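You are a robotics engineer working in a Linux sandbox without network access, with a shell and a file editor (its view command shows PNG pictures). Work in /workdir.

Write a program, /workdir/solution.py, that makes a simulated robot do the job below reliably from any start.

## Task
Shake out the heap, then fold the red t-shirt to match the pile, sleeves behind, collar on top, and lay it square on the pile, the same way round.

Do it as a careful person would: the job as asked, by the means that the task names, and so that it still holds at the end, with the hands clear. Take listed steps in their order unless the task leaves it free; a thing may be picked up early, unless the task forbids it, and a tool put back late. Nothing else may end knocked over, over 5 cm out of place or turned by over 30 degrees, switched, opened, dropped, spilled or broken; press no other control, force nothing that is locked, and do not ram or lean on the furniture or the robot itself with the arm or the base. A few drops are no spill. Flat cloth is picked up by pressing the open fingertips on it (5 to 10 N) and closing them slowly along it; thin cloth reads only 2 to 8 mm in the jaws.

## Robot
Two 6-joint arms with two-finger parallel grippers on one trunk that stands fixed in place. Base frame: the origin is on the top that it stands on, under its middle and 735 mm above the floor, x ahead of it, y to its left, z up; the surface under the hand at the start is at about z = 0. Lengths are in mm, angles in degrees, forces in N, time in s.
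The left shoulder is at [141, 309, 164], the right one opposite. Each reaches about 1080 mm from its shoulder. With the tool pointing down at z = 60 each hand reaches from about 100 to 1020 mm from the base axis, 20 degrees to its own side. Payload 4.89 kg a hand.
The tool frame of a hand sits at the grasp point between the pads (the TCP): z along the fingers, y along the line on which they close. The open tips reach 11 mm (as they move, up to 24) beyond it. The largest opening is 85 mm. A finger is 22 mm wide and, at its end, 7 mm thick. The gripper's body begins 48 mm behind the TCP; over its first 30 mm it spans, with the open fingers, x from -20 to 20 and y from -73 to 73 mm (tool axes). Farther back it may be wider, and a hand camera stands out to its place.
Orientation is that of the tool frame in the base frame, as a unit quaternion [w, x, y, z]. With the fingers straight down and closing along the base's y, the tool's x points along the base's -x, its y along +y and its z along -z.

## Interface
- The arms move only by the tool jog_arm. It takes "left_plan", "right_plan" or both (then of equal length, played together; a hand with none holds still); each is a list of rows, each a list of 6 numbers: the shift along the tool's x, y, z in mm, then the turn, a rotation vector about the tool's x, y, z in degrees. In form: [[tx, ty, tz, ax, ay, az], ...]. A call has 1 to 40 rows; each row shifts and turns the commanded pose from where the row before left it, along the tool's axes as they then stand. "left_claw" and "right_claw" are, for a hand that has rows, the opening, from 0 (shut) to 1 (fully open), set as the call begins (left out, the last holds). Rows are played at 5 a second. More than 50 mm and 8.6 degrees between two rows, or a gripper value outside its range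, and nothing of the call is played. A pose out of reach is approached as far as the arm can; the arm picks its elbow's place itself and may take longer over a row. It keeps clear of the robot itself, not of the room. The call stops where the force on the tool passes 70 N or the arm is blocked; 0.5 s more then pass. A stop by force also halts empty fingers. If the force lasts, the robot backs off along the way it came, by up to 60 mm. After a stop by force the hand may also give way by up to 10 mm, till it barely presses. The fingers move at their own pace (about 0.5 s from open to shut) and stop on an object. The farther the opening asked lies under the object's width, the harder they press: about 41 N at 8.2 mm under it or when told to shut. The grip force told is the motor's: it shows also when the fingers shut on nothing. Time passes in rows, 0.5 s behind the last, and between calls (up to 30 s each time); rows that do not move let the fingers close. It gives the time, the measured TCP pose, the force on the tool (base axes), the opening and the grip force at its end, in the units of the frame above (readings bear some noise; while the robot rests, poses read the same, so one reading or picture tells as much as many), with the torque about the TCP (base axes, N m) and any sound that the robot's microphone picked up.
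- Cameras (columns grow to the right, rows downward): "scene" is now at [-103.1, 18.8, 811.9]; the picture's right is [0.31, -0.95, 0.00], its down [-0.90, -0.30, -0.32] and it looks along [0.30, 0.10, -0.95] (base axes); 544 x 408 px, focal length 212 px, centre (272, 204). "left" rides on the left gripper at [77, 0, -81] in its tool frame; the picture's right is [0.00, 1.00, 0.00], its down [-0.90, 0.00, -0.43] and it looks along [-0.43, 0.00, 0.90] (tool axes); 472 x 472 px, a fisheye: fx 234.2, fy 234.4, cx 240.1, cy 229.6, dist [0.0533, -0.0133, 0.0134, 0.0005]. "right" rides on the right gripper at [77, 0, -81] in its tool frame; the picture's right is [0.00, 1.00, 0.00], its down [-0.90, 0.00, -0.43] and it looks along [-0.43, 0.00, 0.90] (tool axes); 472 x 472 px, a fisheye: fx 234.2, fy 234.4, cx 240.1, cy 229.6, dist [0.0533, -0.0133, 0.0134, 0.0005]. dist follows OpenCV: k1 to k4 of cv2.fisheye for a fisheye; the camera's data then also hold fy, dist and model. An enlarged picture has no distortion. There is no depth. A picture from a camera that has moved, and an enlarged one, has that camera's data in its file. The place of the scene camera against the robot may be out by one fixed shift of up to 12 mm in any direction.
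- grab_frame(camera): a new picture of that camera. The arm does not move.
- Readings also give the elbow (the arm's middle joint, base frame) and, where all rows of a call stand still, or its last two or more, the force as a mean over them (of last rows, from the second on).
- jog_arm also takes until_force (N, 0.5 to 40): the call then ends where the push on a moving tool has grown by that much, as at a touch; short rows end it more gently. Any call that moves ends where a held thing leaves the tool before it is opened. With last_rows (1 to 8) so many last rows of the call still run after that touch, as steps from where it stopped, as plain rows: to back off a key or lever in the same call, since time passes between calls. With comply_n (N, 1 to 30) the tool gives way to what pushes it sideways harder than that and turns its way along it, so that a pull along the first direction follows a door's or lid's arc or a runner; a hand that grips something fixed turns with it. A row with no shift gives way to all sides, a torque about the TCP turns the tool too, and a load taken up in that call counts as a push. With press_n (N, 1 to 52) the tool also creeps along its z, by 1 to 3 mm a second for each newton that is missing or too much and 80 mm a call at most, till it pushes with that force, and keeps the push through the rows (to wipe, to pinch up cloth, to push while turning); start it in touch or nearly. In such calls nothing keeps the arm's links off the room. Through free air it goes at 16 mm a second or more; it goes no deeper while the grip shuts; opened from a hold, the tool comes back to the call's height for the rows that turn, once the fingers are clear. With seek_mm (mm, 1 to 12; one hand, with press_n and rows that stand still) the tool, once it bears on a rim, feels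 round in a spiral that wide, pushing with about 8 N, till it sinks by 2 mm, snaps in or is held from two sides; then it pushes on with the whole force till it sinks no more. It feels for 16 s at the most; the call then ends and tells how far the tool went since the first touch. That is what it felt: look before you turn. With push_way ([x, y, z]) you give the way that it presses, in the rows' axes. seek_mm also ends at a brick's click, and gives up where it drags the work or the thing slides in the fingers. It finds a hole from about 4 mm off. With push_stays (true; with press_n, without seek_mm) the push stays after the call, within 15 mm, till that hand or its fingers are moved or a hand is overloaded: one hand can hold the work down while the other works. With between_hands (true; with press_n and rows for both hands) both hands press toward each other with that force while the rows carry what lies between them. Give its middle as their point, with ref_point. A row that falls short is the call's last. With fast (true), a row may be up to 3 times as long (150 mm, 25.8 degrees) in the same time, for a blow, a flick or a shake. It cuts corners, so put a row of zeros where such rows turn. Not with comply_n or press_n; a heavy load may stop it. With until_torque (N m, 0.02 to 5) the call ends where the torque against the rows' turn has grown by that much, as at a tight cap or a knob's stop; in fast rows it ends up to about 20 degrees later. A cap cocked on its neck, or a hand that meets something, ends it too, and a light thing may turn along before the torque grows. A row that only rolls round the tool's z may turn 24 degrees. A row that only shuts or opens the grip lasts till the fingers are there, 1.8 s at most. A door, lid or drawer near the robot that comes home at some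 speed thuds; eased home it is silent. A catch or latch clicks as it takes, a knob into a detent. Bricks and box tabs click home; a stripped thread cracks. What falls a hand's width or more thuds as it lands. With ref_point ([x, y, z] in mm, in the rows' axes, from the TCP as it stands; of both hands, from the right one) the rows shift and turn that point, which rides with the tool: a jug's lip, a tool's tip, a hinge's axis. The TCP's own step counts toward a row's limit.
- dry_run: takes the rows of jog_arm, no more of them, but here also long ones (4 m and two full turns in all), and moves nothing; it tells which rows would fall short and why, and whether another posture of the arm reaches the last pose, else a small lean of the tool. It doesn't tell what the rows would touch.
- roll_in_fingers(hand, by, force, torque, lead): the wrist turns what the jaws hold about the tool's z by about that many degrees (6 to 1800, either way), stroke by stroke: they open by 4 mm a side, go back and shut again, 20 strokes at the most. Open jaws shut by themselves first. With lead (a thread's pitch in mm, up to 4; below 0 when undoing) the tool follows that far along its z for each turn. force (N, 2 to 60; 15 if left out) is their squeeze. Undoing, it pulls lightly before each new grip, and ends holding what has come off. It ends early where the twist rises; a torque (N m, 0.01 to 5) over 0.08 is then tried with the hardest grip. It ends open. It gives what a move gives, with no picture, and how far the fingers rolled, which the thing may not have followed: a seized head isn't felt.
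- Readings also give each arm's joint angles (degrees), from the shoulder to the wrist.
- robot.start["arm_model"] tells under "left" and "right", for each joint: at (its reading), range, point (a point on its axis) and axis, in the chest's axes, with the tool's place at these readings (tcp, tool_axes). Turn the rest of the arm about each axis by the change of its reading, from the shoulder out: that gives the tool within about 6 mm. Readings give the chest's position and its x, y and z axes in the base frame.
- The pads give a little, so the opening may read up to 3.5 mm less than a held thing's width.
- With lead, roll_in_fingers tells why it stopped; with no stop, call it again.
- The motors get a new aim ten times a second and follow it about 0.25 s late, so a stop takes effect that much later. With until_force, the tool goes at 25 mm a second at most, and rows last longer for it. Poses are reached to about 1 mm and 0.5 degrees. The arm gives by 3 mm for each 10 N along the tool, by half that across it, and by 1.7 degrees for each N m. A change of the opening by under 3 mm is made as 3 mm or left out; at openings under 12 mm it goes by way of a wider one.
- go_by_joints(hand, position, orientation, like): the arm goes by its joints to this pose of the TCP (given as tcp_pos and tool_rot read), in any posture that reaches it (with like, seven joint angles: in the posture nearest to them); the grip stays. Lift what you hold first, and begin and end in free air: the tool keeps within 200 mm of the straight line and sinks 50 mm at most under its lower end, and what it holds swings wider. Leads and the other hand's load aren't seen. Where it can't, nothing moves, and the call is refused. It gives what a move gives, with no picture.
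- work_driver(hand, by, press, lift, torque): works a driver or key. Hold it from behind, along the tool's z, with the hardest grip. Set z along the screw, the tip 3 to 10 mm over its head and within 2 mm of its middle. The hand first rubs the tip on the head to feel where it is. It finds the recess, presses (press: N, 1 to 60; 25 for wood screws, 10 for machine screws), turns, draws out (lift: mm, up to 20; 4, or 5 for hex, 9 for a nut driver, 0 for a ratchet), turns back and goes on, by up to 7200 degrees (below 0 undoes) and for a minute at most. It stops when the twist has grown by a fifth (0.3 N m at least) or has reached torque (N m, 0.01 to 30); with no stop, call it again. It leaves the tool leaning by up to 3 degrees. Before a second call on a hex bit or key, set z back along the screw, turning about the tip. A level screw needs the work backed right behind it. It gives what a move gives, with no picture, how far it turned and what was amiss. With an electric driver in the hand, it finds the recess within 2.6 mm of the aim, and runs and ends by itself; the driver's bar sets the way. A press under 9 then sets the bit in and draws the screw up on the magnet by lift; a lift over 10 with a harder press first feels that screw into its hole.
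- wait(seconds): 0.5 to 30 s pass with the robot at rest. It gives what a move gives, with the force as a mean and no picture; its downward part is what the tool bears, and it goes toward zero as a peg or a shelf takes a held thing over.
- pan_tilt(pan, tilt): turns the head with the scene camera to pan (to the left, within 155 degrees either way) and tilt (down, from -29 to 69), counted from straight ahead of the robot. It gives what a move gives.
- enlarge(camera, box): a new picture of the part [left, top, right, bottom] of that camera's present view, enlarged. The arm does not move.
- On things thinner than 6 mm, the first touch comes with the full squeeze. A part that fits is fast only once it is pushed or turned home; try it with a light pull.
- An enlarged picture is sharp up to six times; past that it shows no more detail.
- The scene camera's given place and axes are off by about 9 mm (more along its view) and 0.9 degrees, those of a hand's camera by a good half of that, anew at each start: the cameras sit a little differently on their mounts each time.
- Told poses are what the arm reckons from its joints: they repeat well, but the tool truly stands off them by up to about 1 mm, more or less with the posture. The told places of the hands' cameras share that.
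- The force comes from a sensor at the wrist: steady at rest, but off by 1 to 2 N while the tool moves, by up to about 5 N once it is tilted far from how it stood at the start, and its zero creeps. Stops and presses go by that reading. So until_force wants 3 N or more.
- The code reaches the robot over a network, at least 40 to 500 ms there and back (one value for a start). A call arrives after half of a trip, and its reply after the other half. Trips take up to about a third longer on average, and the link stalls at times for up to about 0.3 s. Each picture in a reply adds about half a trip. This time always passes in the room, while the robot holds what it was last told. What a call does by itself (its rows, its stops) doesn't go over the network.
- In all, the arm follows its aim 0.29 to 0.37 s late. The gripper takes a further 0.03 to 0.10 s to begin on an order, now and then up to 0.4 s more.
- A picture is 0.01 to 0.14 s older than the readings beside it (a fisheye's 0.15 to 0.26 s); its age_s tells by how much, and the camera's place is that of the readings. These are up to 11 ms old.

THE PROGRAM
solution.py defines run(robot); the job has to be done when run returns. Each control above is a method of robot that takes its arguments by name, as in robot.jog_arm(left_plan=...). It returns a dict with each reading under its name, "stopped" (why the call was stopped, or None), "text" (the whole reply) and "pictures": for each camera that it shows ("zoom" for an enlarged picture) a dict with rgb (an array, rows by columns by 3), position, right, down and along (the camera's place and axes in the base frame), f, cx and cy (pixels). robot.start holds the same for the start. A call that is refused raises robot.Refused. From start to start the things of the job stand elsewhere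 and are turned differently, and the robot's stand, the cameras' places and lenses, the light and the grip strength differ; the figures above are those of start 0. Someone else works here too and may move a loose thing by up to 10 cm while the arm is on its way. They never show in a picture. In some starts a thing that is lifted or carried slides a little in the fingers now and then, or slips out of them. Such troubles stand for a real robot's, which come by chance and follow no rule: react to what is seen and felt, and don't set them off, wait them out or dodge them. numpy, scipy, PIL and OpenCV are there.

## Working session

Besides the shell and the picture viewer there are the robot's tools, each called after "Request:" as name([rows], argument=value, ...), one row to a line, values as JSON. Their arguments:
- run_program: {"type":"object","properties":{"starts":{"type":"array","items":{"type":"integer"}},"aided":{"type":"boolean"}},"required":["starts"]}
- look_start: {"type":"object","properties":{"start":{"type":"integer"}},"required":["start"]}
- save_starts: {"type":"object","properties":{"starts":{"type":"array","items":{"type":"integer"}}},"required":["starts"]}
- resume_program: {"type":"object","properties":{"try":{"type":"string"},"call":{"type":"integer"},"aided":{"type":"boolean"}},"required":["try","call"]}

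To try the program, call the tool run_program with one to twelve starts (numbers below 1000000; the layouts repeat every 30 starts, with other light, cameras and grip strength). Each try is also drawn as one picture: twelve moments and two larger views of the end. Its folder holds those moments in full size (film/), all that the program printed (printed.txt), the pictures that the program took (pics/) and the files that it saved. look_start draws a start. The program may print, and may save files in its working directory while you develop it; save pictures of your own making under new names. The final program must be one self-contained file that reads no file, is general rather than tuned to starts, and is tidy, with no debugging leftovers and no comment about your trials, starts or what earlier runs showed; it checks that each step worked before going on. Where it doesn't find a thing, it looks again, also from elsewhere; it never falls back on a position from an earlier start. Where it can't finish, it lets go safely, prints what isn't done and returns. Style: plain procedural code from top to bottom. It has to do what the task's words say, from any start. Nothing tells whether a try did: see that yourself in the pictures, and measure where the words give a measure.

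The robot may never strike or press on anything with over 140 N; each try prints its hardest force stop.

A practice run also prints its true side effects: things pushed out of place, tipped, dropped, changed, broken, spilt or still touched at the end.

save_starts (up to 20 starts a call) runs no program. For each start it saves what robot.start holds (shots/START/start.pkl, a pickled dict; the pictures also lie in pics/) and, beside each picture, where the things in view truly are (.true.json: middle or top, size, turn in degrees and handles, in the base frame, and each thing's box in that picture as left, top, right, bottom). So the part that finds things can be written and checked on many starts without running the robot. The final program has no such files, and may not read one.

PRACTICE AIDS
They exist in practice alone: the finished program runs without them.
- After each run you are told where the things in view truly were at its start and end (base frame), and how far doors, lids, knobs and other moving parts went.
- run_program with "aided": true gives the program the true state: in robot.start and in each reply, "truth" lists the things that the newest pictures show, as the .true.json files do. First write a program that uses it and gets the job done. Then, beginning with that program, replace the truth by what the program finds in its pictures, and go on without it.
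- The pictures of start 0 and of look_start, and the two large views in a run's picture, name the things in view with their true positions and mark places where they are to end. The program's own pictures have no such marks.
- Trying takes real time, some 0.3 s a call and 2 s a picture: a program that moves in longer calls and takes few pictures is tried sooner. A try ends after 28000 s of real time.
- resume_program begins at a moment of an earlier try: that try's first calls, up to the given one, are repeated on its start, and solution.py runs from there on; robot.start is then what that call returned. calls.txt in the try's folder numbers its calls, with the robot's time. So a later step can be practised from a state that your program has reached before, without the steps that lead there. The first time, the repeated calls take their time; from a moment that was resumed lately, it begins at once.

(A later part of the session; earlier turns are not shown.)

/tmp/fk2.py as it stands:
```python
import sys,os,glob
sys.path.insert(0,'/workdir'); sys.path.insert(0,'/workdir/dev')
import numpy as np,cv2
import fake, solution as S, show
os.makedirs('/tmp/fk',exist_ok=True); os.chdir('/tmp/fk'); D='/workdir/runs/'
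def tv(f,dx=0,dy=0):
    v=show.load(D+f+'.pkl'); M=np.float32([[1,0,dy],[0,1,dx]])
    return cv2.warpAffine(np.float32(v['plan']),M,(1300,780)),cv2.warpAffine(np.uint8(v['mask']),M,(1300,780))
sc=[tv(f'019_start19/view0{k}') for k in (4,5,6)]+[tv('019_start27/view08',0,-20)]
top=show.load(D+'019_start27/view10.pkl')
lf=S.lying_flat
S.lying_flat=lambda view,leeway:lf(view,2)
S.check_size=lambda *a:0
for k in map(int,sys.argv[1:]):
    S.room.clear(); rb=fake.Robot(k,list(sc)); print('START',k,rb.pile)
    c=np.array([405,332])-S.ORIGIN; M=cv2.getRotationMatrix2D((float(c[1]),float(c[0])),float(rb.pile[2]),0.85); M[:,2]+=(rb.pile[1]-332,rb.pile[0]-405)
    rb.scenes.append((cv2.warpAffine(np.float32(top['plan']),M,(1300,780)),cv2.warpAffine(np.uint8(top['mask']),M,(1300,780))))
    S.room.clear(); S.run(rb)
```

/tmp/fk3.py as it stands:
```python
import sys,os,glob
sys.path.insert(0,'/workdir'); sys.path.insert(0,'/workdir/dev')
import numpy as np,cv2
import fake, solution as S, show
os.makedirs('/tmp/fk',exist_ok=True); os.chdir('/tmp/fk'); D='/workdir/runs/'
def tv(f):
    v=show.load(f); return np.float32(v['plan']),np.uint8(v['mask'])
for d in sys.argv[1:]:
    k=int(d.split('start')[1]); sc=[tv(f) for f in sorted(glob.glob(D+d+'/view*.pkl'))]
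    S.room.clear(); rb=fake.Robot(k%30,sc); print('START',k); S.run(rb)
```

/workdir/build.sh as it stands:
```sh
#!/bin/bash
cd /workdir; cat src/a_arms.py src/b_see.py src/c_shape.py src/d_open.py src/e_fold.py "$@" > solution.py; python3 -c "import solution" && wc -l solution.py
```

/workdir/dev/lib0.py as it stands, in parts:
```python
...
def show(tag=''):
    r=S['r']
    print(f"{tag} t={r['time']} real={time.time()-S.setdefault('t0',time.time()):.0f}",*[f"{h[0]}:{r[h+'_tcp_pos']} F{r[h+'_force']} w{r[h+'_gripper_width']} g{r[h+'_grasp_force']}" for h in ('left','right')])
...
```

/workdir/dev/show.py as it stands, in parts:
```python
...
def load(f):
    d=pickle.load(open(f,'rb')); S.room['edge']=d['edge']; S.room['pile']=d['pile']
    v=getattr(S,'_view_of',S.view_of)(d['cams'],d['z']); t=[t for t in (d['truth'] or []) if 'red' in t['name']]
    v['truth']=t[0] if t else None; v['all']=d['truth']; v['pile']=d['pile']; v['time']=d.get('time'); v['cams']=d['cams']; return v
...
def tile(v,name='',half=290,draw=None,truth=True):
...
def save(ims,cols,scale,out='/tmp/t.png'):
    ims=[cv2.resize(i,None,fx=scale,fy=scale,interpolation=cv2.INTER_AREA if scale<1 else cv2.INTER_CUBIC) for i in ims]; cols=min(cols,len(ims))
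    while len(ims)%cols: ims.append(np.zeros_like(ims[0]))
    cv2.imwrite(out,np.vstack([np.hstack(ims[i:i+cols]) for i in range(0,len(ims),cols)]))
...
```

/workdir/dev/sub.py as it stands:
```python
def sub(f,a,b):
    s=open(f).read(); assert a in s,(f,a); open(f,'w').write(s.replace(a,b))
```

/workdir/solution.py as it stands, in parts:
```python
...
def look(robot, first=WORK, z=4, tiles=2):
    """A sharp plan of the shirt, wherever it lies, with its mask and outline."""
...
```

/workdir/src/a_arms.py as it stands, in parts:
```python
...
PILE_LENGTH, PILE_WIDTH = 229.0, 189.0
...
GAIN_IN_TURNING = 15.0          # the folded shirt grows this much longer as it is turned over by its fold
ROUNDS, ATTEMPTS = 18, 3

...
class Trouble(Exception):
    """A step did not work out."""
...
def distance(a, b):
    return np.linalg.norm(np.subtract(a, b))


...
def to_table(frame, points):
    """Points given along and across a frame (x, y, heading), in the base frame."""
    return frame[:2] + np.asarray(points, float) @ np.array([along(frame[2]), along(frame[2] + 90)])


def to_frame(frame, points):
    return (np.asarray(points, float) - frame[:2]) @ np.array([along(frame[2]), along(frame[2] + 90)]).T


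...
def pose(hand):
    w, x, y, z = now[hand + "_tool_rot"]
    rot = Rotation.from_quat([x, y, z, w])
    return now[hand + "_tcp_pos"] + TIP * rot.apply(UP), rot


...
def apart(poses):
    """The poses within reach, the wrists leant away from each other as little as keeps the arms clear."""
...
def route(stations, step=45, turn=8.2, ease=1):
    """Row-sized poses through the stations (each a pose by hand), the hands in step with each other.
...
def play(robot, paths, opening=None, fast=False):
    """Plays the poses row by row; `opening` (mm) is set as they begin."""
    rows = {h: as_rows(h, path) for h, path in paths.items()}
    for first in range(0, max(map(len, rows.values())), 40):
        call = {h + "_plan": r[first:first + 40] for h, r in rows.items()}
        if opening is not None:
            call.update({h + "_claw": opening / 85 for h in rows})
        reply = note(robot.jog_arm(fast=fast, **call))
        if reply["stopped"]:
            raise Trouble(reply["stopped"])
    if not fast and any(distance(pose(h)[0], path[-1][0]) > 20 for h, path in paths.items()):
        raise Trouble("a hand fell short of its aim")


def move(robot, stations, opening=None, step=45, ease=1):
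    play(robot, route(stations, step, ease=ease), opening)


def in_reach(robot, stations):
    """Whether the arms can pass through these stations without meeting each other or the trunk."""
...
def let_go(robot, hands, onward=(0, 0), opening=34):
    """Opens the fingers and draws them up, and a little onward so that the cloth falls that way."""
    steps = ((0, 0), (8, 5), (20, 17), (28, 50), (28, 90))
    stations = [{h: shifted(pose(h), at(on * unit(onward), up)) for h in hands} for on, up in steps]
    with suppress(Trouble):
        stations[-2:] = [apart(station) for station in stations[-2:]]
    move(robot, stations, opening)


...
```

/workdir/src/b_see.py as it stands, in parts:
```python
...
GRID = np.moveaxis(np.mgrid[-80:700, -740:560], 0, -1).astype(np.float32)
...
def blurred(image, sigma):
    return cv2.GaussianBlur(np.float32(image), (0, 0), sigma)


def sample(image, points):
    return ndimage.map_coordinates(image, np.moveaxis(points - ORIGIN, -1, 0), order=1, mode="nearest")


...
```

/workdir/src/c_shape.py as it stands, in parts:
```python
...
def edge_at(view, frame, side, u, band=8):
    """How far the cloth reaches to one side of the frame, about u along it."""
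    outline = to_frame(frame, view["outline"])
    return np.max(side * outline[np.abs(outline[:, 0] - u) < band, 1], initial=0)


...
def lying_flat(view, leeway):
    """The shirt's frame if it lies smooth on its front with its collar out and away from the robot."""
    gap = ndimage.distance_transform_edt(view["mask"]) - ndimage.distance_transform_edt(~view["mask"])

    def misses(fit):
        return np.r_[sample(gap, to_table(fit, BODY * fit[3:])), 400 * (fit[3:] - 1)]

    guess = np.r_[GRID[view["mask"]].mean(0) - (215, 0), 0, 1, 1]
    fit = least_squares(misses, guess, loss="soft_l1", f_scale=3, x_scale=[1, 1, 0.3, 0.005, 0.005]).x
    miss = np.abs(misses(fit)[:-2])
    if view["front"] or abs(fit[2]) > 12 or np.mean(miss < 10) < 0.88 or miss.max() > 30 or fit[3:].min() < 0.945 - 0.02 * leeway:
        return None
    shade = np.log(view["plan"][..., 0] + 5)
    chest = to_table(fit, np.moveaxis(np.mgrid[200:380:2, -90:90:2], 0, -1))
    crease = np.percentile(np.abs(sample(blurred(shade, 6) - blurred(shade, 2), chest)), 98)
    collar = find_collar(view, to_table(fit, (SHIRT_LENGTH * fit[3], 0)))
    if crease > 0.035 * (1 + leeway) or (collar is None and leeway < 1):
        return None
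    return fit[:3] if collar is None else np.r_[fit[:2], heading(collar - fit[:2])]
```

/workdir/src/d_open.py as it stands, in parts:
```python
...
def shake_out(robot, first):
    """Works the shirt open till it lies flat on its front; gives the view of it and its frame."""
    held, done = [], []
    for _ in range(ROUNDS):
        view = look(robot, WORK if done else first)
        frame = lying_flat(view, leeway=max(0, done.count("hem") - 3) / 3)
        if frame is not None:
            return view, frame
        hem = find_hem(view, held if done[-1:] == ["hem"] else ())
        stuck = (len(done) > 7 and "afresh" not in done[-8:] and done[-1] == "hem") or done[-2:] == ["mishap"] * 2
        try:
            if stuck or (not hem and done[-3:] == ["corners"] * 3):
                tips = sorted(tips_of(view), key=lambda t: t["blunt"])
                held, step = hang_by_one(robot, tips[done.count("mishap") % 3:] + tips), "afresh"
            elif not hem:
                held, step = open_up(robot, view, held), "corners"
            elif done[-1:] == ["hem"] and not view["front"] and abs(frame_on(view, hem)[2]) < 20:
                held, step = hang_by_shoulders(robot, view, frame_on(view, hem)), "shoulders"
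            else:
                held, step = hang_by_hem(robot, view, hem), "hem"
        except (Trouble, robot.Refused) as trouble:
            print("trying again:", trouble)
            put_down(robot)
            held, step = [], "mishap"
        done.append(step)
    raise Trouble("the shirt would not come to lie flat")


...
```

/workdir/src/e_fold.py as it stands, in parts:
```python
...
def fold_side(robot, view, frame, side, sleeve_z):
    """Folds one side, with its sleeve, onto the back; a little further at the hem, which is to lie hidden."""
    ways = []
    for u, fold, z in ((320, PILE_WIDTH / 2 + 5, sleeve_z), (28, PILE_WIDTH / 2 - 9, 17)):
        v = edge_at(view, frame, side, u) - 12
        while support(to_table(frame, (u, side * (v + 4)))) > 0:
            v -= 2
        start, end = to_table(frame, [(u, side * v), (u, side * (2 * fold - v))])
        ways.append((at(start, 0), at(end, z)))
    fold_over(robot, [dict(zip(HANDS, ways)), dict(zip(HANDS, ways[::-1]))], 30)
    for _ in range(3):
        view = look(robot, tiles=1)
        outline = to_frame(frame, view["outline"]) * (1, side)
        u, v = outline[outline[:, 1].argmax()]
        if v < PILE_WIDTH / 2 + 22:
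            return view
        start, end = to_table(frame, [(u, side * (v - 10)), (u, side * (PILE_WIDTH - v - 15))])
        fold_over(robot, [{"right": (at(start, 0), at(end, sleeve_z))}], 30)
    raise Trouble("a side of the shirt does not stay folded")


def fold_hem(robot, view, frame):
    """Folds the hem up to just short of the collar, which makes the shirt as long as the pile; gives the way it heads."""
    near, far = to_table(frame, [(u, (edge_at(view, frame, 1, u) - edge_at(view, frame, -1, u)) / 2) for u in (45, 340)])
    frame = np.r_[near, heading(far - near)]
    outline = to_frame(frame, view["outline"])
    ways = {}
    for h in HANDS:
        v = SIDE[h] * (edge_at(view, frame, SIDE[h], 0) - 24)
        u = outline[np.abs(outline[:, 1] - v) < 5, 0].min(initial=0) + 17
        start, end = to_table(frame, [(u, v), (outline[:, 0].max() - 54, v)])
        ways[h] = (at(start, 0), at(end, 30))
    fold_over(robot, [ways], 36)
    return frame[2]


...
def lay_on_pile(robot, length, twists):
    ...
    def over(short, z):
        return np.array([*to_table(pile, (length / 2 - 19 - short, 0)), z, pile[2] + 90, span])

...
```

```bash
cd /workdir; R=runs/026_start; python3 dev/show.py ${R}56/view0[3-9].pkl ${R}56/view1[0-6].pkl ${R}63/view1[3-9].pkl ${R}63/view2[0-2].pkl -c 6 -s 0.45; tail -32 runs/026_start64/calls.txt >/dev/null; awk '$0 ~ /25[0-9]\.[0-9]/' runs/026_start64/calls.txt | cut -c1-250 | head -12; grep -A28 "flat" runs/026_start58/log.txt | head -30
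```

```text
121 252.1 s jog_arm
122 254.9 s jog_arm
123 256.6 s jog_arm
124 259.1 s jog_arm
[186s/1375] flat [ 181.8 -142.1    5.7]
[186s/1375] fold_side
[186s/1375]   fold_over [[483, 58, 0], [195, 7, 0]]
[193s/1410]   pressed [(5, 7.5), (5, 6.9)]
[199s/1513]   pinched l:[486, 60, 6] Fz8.3 w4.1 g16.6 r:[197, 6, 5] Fz8.3 w2.0 g42.7
[201s/1565]   release l:[497, -81, 19] Fz0.0 w3.2 g13.5 r:[207, -116, 14] Fz1.0 w2.0 g42.9
[207s/1597] view 7 area 1194 front False open 0.79 top 30.0
[207s/1597]   fold_over [[548, 2, 0]]
[212s/1626]   pressed [(3, 7.2)]
[214s/1644]   pinched r:[549, 2, 5] Fz8.7 w2.9 g42.7
[216s/1672]   release r:[552, -48, 19] Fz0.2 w2.3 g42.7
[220s/1697] view 8 area 1202 front False open 0.79 top 28.0
[220s/1697]   fold_over [[542, 5, 0]]
[226s/1725]   pressed [(4, 7.2)]
[228s/1744]   pinched r:[542, 5, 5] Fz8.4 w2.9 g43.0
[230s/1774]   release r:[548, -52, 19] Fz-0.3 w2.9 g43.0
[234s/1799] view 9 area 1195 front False open 0.79 top 28.0
[234s/1799]   fold_over [[544, 12, 0]]
[240s/1824]   pressed [(3, 7.3)]
[241s/1837]   pinched r:[545, 13, 5] Fz8.5 w2.9 g42.6
[244s/1861]   release r:[551, -59, 19] Fz-0.2 w2.9 g43.1
[246s/1877] put_down
[246s/1877]   release 
[251s/1889] view 10 area 1196 front False open 0.79 top 28.0
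[251s/1890] hang_by_hem
[258s/1921]   pressed [(5, 7.5), (5, 10.0)]
[264s/1992]   pinched l:[193, -71, 7] Fz8.6 w4.9 g43.0 r:[199, -280, 6] Fz12.0 w3.2 g8.1
[270s/2051]   span 208
[279s/2190]   release l:[208, -43, 10] Fz2.7 w4.1 g42.9 r:[208, -248, 6] Fz0.8 w2.9 g8.1
--
```

View /tmp/t.png

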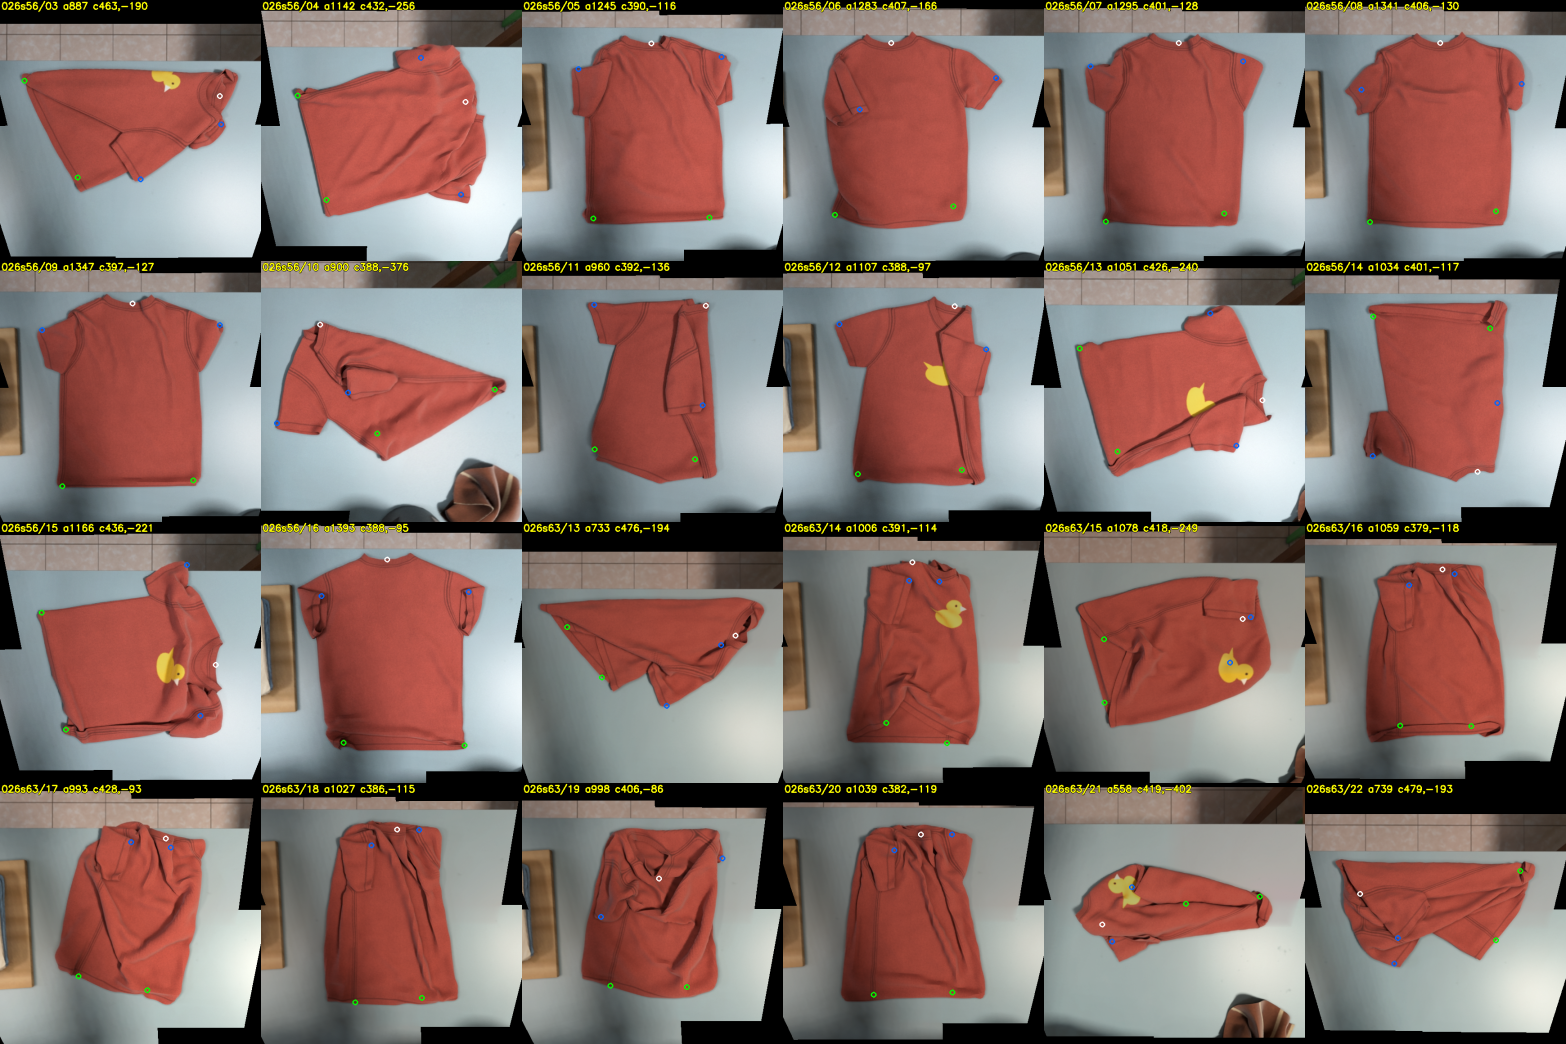

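```bash
cd /workdir; R=runs/026_start; python3 dev/show.py ${R}58/view0[6-9].pkl ${R}64/view0[6-8].pkl ${R}62/view06.pkl ${R}62/view0[7-9].pkl ${R}54/view04.pkl -c 4 -s 0.66 -n
```

```text
(no output)
```

View /tmp/t.png

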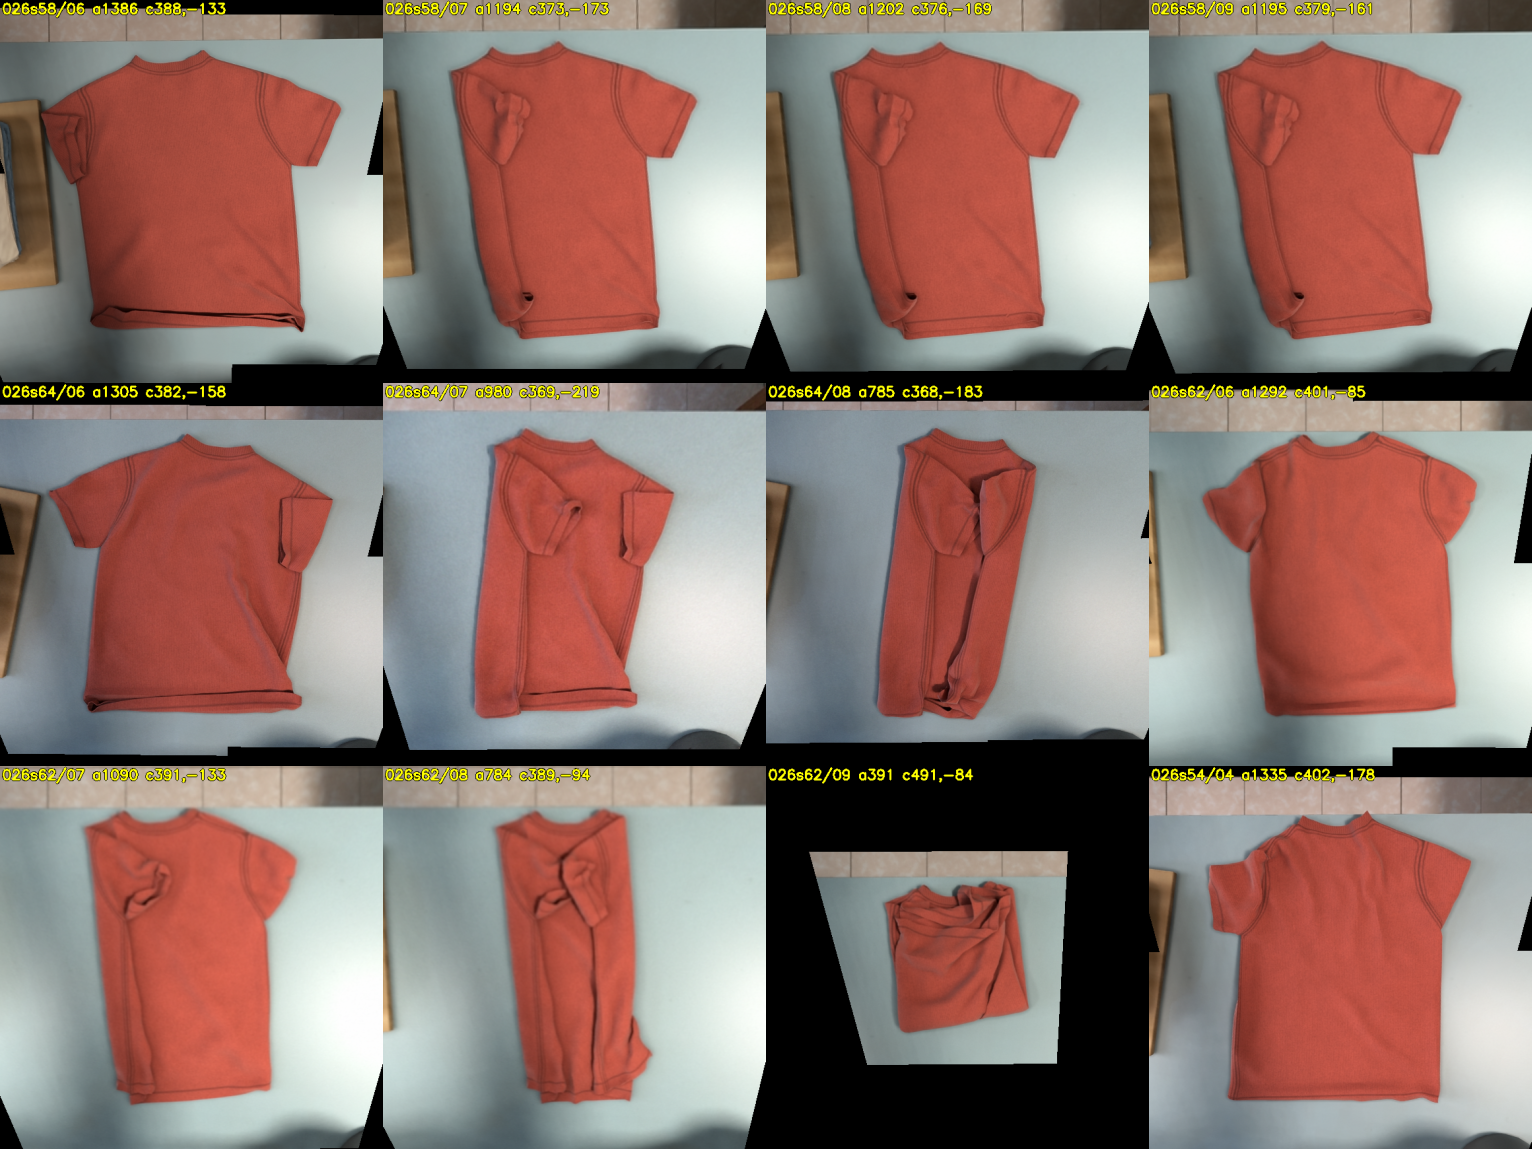

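```bash
cd /workdir; cat > /tmp/fl.py <<'E'
import sys,glob,re,os; sys.path.insert(0,'/workdir/dev')
import show,numpy as np,cv2
from scipy import ndimage
from scipy.optimize import least_squares
S=show.S; ims=[]
for d in sys.argv[1:]:
    f=d+('/log.txt' if os.path.exists(d+'/log.txt') else '/printed.txt')
    for l in open(f):
        m=re.search(r'view (\d+)',l)
        if m: last=int(m.group(1))
        if re.search(r'flat \[',l):
            v=show.load(f'{d}/view{last:02d}.pkl')
            gap = ndimage.distance_transform_edt(v["mask"]) - ndimage.distance_transform_edt(~v["mask"])
            misses=lambda fit: np.r_[S.sample(gap, S.to_table(fit, S.BODY * fit[3:])), 400 * (fit[3:] - 1)]
            fit = least_squares(misses, np.r_[S.GRID[v["mask"]].mean(0) - (215, 0), 0, 1, 1], loss="soft_l1", f_scale=3, x_scale=[1, 1, 0.3, 0.005, 0.005]).x
            miss=misses(fit)[:-2]; shade=np.log(v['plan'][...,0]+5); dd=np.abs(S.blurred(shade,6)-S.blurred(shade,2))
            cr=lambda u0,u1,w:np.percentile(S.sample(dd,S.to_table(fit,np.moveaxis(np.mgrid[u0:u1:2,-w:w:2],0,-1))),98)
            ws=[round(S.edge_at(v,fit[:3],1,u,4)+S.edge_at(v,fit[:3],-1,u,4)) for u in (25,70,120,180)]
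            n=d[5:].replace('_start','s')+f'/{last}'
            print(len(ims),n,'open',v['truth']['lies_open'],'scale',np.round(fit[3:],3),'miss %.0f %.0f'%(miss.min(),miss.max()),'chest %.3f low %.3f'%(cr(200,380,90),cr(60,200,128)),ws)
            ims.append(show.tile(v,str(len(ims))+' '+n,260,truth=False))
show.save(ims,8,0.38)
E
python3 /tmp/fl.py runs/021_start* runs/023_start* runs/026_start*; rm -f log.txt
```

```text
0 021s30/4 open 0.92 scale [1.026 1.036] miss -4 6 chest 0.014 low 0.013 [319, 316, 316, 316]
1 021s31/5 open 0.94 scale [1.029 1.053] miss -7 8 chest 0.012 low 0.012 [320, 323, 323, 322]
2 021s32/8 open 0.98 scale [1.036 1.046] miss -8 7 chest 0.013 low 0.016 [320, 320, 319, 320]
3 021s33/7 open 0.89 scale [1.019 1.027] miss -9 9 chest 0.030 low 0.019 [308, 317, 315, 313]
4 021s34/7 open 0.92 scale [1.015 1.029] miss -6 5 chest 0.012 low 0.018 [311, 315, 315, 317]
5 021s36/7 open 0.9 scale [1.009 1.027] miss -6 10 chest 0.023 low 0.026 [310, 313, 316, 318]
6 021s37/5 open 0.96 scale [1.026 1.048] miss -6 11 chest 0.018 low 0.013 [320, 319, 319, 321]
7 021s38/7 open 0.92 scale [1.028 1.017] miss -11 5 chest 0.016 low 0.021 [313, 313, 311, 310]
8 021s39/4 open 0.91 scale [1.032 1.04 ] miss -12 10 chest 0.018 low 0.025 [325, 318, 319, 319]
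9 021s40/8 open 0.91 scale [1.032 1.033] miss -8 5 chest 0.023 low 0.014 [315, 315, 316, 317]
10 021s41/5 open 0.92 scale [1.029 1.023] miss -10 9 chest 0.015 low 0.053 [314, 312, 312, 313]
11 023s42/5 open 0.95 scale [1.013 1.042] miss -9 10 chest 0.020 low 0.013 [307, 316, 320, 324]
12 023s43/6 open 0.96 scale [1.043 1.038] miss -7 4 chest 0.016 low 0.034 [320, 317, 317, 320]
13 023s44/4 open 0.83 scale [1.02  0.974] miss -9 11 chest 0.016 low 0.026 [309, 302, 293, 291]
14 023s44/15 open 0.92 scale [1.023 1.034] miss -7 9 chest 0.022 low 0.025 [318, 318, 316, 316]
15 023s45/5 open 0.86 scale [0.999 0.997] miss -9 6 chest 0.013 low 0.016 [307, 299, 302, 310]
16 023s46/6 open 0.91 scale [0.993 1.028] miss -4 10 chest 0.010 low 0.035 [321, 310, 314, 320]
17 023s47/13 open 0.95 scale [1.034 1.066] miss -10 5 chest 0.011 low 0.012 [325, 326, 325, 326]
18 023s48/7 open 0.91 scale [1.015 1.043] miss -15 9 chest 0.020 low 0.012 [314, 314, 320, 322]
19 023s49/4 open 0.86 scale [1.004 1.01 ] miss -14 12 chest 0.023 low 0.021 [325, 315, 310, 300]
20 023s50/8 open 0.91 scale [0.962 1.066] miss -5 6 chest 0.014 low 0.017 [325, 325, 327, 326]
21 023s50/19 open 0.92 scale [1.004 1.023] miss -6 8 chest 0.014 low 0.017 [304, 309, 314, 317]
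22 023s51/7 open 0.88 scale [0.996 1.014] miss -8 11 chest 0.012 low 0.043 [323, 307, 311, 313]
23 023s52/6 open 0.92 scale [0.98  1.048] miss -11 5 chest 0.016 low 0.019 [325, 319, 320, 322]
24 023s53/5 open 0.96 scale [1.021 1.051] miss -10 4 chest 0.014 low 0.012 [313, 320, 324, 323]
25 026s54/4 open 0.87 scale [1.008 1.017] miss -10 11 chest 0.034 low 0.016 [317, 315, 313, 306]
26 026s55/5 open 0.96 scale [1.025 1.053] miss -3 5 chest 0.019 low 0.034 [321, 321, 322, 323]
27 026s55/17 open 0.97 scale [1.035 1.055] miss -11 5 chest 0.014 low 0.015 [321, 323, 323, 325]
28 026s56/16 open 0.92 scale [1.027 1.014] miss -23 8 chest 0.012 low 0.032 [300, 306, 310, 318]
29 026s57/5 open 0.92 scale [1.027 1.025] miss -7 10 chest 0.024 low 0.014 [318, 315, 314, 312]
30 026s58/6 open 0.92 scale [0.978 1.043] miss -12 9 chest 0.012 low 0.026 [318, 317, 320, 323]
31 026s58/13 open 0.93 scale [1.021 1.037] miss -13 8 chest 0.013 low 0.023 [309, 315, 317, 320]
32 026s59/5 open 0.97 scale [1.039 1.061] miss -6 3 chest 0.010 low 0.016 [323, 324, 324, 324]
33 026s60/6 open 0.88 scale [1.01 1.04] miss -9 7 chest 0.018 low 0.014 [326, 320, 318, 309]
34 026s61/4 open 0.96 scale [1.034 1.04 ] miss -13 5 chest 0.010 low 0.032 [319, 319, 317, 319]
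35 026s61/13 open 0.94 scale [1.039 1.055] miss -11 3 chest 0.011 low 0.012 [320, 322, 322, 323]
36 026s62/6 open 0.84 scale [1.004 0.972] miss -14 11 chest 0.020 low 0.019 [289, 292, 296, 301]
37 026s63/6 open 0.9 scale [0.998 1.048] miss -9 6 chest 0.011 low 0.029 [325, 319, 319, 323]
38 026s64/6 open 0.84 scale [0.971 1.006] miss -12 14 chest 0.032 low 0.049 [328, 300, 305, 310]
39 026s64/12 open 0.96 scale [1.027 1.053] miss -6 6 chest 0.012 low 0.013 [319, 321, 324, 325]
40 026s65/6 open 0.9 scale [0.988 1.042] miss -6 6 chest 0.012 low 0.020 [326, 318, 317, 320]
```

View /tmp/t.png

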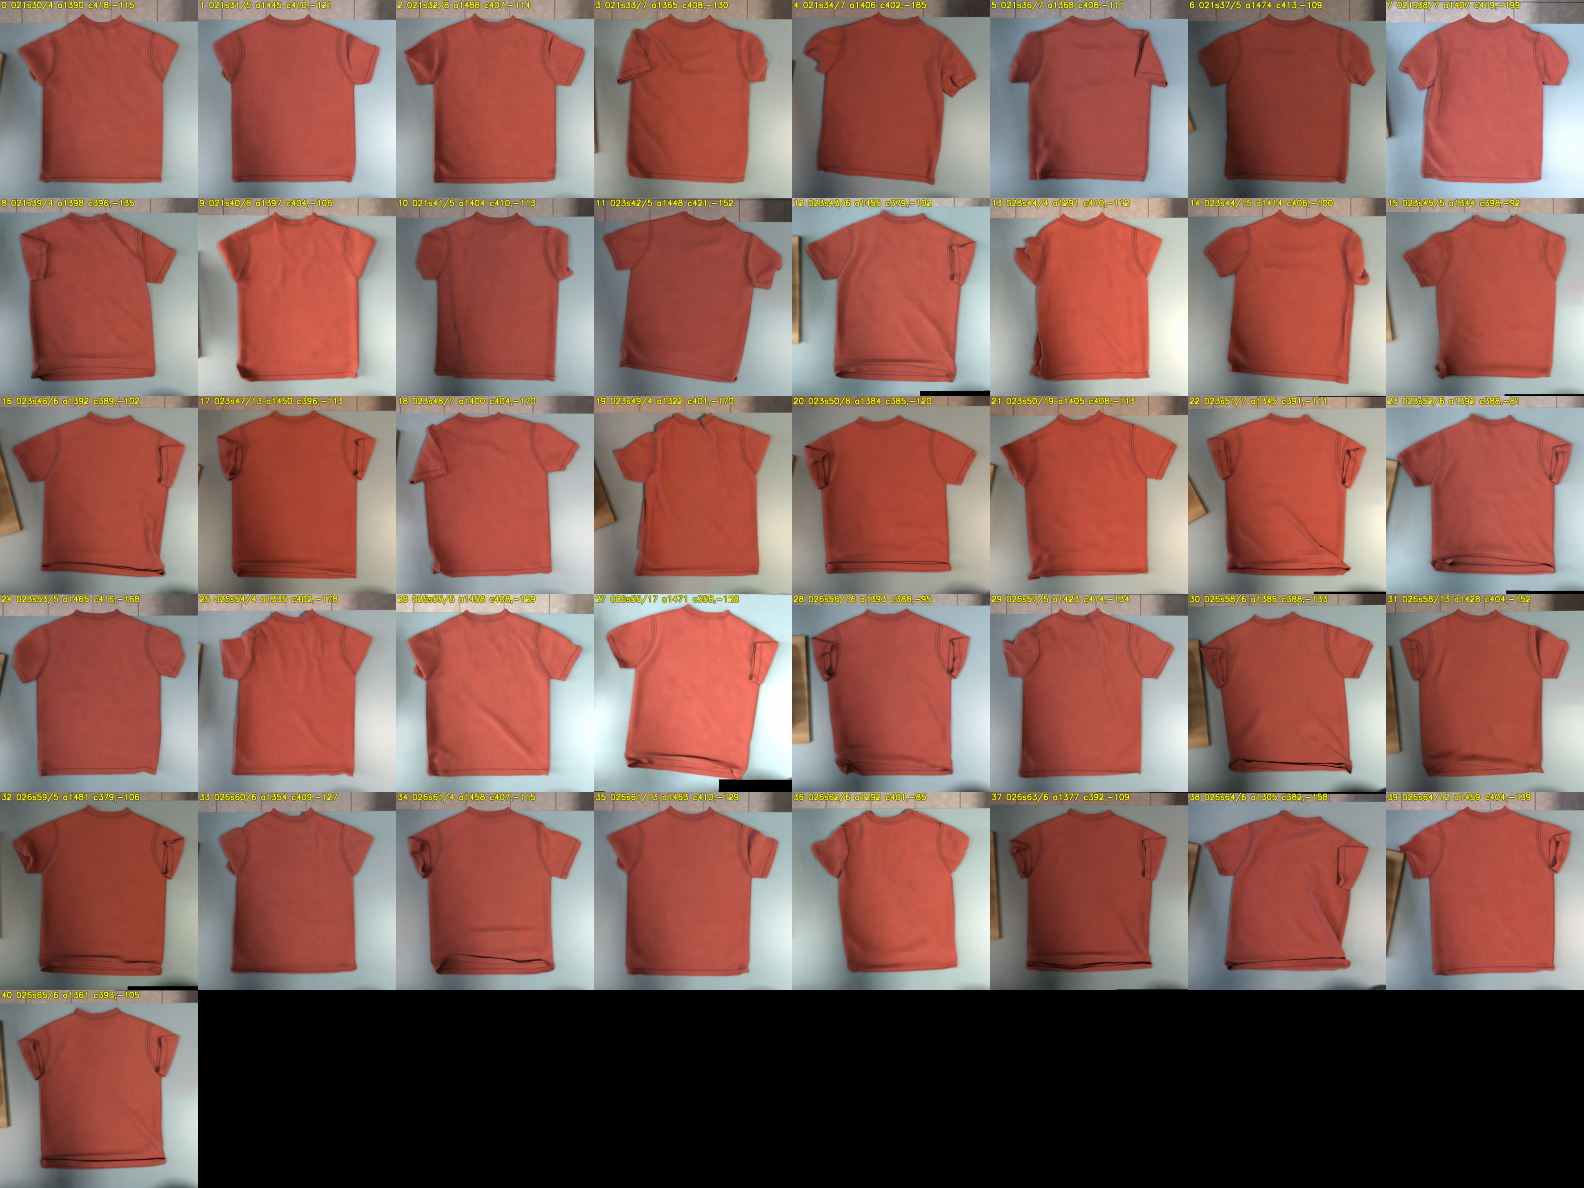

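```bash
cd /workdir; grep -H -E "fold_over \[\[[-0-9, ]*\]\]" runs/*/log.txt runs/*/printed.txt | cut -c1-120; grep -h -E "trying again|failed" runs/0{19,20,21,22,23,26}*/printed.txt | sed -E 's/^\[[^]]*\] //' | cut -c1-110 | sort | uniq -c | sort -rn | head -20; ls runs/026_start54/pics | tail -6; cat runs/026_start54/pics/$(ls runs/026_start54/pics | grep -v true | grep json | tail -3 | head -1)
```

```text
runs/026_start58/log.txt:[207s/1597]   fold_over [[548, 2, 0]]
runs/026_start58/log.txt:[220s/1697]   fold_over [[542, 5, 0]]
runs/026_start58/log.txt:[234s/1799]   fold_over [[544, 12, 0]]
      5 this attempt failed: the shirt would not come to lie flat
      3 trying again: stopped in row 15 (right hand): the held thing left the tool; the commanded pose is now the meas
      2 trying again: the cloth is not in the fingers
      2 trying again: stopped in row 18 (left hand): the arm was blocked (arm near the other arm); the commanded pose 
      2 this attempt failed: forced redo
      1 trying again: the hands did not get to the cloth
      1 trying again: the fingers get no hold on the cloth
      1 trying again: the cloth is out of reach there
      1 trying again: stopped in row 8 (right hand): the held thing left the tool; the commanded pose is now the measu
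      1 trying again: stopped in row 17 (left hand): the arm was blocked (arm near the other arm); the commanded pose 
      1 trying again: stopped in row 14 (right hand): the held thing left the tool; the commanded pose is now the meas
      1 trying again: stopped in row 13 (right hand): the held thing left the tool; the commanded pose is now the meas
      1 this attempt failed: the folded shirt measures [246. 212.]
      1 this attempt failed: the folded shirt measures [239. 213.]
      1 this attempt failed: the folded shirt measures [236. 212.]
      1 this attempt failed: the folded shirt measures [231. 212.]
      1 this attempt failed: the folded shirt measures [230. 211.]
      1 this attempt failed: the folded shirt measures [229. 219.]
      1 this attempt failed: the folded shirt measures [221. 214.]
      1 this attempt failed: stopped in row 12 (left hand): the arm was blocked; the commanded pose is now the measure
156_zoom.json
156_zoom.png
158_right.json
158_right.png
160_zoom.json
160_zoom.png
{"position": [401.7, 202.4, 474.4], "right": [-0.002, 0.9973, 0.0738], "down": [0.8795, -0.0334, 0.4747], "along": [0.4758, 0.0659, -0.8771], "f": 1040.0, "cx": 116.8, "cy": 572.8, "age_s": 0.173}
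```

```bash
cd /workdir; cp -r src /tmp/src_026; python3 - <<'E'
import sys; sys.path.insert(0,'dev')
from sub import sub
A,C,O,E='src/a_arms.py','src/c_shape.py','src/d_open.py','src/e_fold.py'
sub(A,"ROUNDS, ATTEMPTS = 18, 3","ROUNDS, ATTEMPTS = 16, 4")
sub(A,'''    if not fast and any(distance(pose(h)[0], path[-1][0]) > 20 for h, path in paths.items()):
        raise Trouble("a hand fell short of its aim")
''','')
sub(A,'''    play(robot, route(stations, step, ease=ease), opening)
''','''    play(robot, route(stations, step, ease=ease), opening)
    if any(distance(pose(h)[0], p) > 20 for h, (p, _) in stations[-1].items()):
        raise Trouble("a hand fell short of its aim")
''')
sub(A,'''        stations[-2:] = [apart(station) for station in stations[-2:]]
    move(robot, stations, opening)''','''        stations[-2:] = [apart(station) for station in stations[-2:]]
    play(robot, route(stations), opening)''')
sub(C,'''    if view["front"] or abs(fit[2]) > 12 or np.mean(miss < 10) < 0.88 or miss.max() > 30 or fit[3:].min() < 0.945 - 0.02 * leeway:
''','''    full_size = fit[3] > 0.955 - 0.02 * leeway and fit[4] > 1.012 - 0.035 * leeway
    if view["front"] or not full_size or abs(fit[2]) > 12 or np.mean(miss < 10) < 0.88 or miss.max() > 30:
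''')
sub(O,'''        stuck = (len(done) > 7 and "afresh" not in done[-8:] and done[-1] == "hem") or done[-2:] == ["mishap"] * 2
        try:
            if stuck or (not hem and done[-3:] == ["corners"] * 3):''','''        stuck = (done[-2:] == ["mishap"] * 2 or (done[-3:] == ["corners"] * 3 and not hem)
                 or (done[-1:] == ["shoulders"] and view["mask"].sum() < 112000)
                 or (done[-1:] == ["hem"] and len(done) > 7 and "afresh" not in done[-8:]))
        try:
            if stuck:''')
sub(E,"((320, PILE_WIDTH / 2 + 5, sleeve_z), (28, PILE_WIDTH / 2 - 9, 17))","((320, PILE_WIDTH / 2, sleeve_z), (28, PILE_WIDTH / 2 - 11, 17))")
s=open(E).read(); i=s.index("    for _ in range(3):\n        view = look(robot, tiles=1)"); j=s.index("def fold_hem")
open(E,'w').write(s[:i]+'''    view = look(robot, tiles=1)
    if np.max(side * to_frame(frame, view["outline"])[:, 1]) > PILE_WIDTH / 2 + 22:
        raise Trouble("a side of the shirt does not stay folded")
    return view


'''+s[j:])
sub(E,"length / 2 - 19 - short","length / 2 - 24 - short")
sub(E,"for u, fold, z in","for u, fold, z in")
E
sed -n '1,45p' src/e_fold.py; ./build.sh; python3 -m pyflakes solution.py 2>/dev/null; awk 'length>130' solution.py
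```

```text
# ---------------------------------------------------------------- folding

def fold_over(robot, choices, opening):
    """Pinches the cloth and turns it over in a low arc; each choice gives the hands a start and an end point."""
    grips = pinch(robot, [{h: (a, unit((b - a)[:2])) for h, (a, b) in choice.items()} for choice in choices], opening)
    arcs = {}
    for h, (start, rot) in grips.items():
        end = min((ends for choice in choices for ends in choice.values()), key=lambda ends: distance(ends[0], start))[1]
        onward, height = (end - start)[:2], max(0.38 * distance(start, end), 26)
        arcs[h] = [(start + (end - start) * t + UP * height * 4 * t * (1 - t), leaning(rot, onward, 40 * t))
                   for t in (1 - np.cos(np.pi * np.arange(1, 8) / 7)) / 2]
    move(robot, [apart(dict(zip(arcs, poses))) for poses in zip(*arcs.values())], opening=0)
    check_hold(grips)
    let_go(robot, grips, onward, opening=30)


def fold_side(robot, view, frame, side, sleeve_z):
    """Folds one side, with its sleeve, onto the back; a little further at the hem, which is to lie hidden."""
    ways = []
    for u, fold, z in ((320, PILE_WIDTH / 2, sleeve_z), (28, PILE_WIDTH / 2 - 11, 17)):
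        v = edge_at(view, frame, side, u) - 12
        while support(to_table(frame, (u, side * (v + 4)))) > 0:
            v -= 2
        start, end = to_table(frame, [(u, side * v), (u, side * (2 * fold - v))])
        ways.append((at(start, 0), at(end, z)))
    fold_over(robot, [dict(zip(HANDS, ways)), dict(zip(HANDS, ways[::-1]))], 30)
    view = look(robot, tiles=1)
    if np.max(side * to_frame(frame, view["outline"])[:, 1]) > PILE_WIDTH / 2 + 22:
        raise Trouble("a side of the shirt does not stay folded")
    return view


def fold_hem(robot, view, frame):
    """Folds the hem up to just short of the collar, which makes the shirt as long as the pile; gives the way it heads."""
    near, far = to_table(frame, [(u, (edge_at(view, frame, 1, u) - edge_at(view, frame, -1, u)) / 2) for u in (45, 340)])
    frame = np.r_[near, heading(far - near)]
    outline = to_frame(frame, view["outline"])
    ways = {}
    for h in HANDS:
        v = SIDE[h] * (edge_at(view, frame, SIDE[h], 0) - 24)
        u = outline[np.abs(outline[:, 1] - v) < 5, 0].min(initial=0) + 17
        start, end = to_table(frame, [(u, v), (outline[:, 0].max() - 54, v)])
        ways[h] = (at(start, 0), at(end, 30))
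1044 solution.py
```

```bash
cd /workdir; sed -i 's/S.check_size=lambda \*a:0/S.checked_size=lambda v,n,s:np.array(s)/' /tmp/fk2.py; timeout 280 python3 /tmp/fk2.py 0 2>&1 | tail -5; timeout 280 python3 /tmp/fk3.py 021_start35 2>&1 | tail -8; rm -f log.txt view*.pkl
```

```text
this attempt failed: the shirt does not lie neatly on the pile
this attempt failed: the shirt would not come to lie flat
this attempt failed: the shirt would not come to lie flat
this attempt failed: the shirt would not come to lie flat
not done: the shirt does not lie folded on the pile
START 35
this attempt failed: a side of the shirt does not stay folded
this attempt failed: a side of the shirt does not stay folded
this attempt failed: a side of the shirt does not stay folded
this attempt failed: a side of the shirt does not stay folded
not done: the shirt does not lie folded on the pile
```

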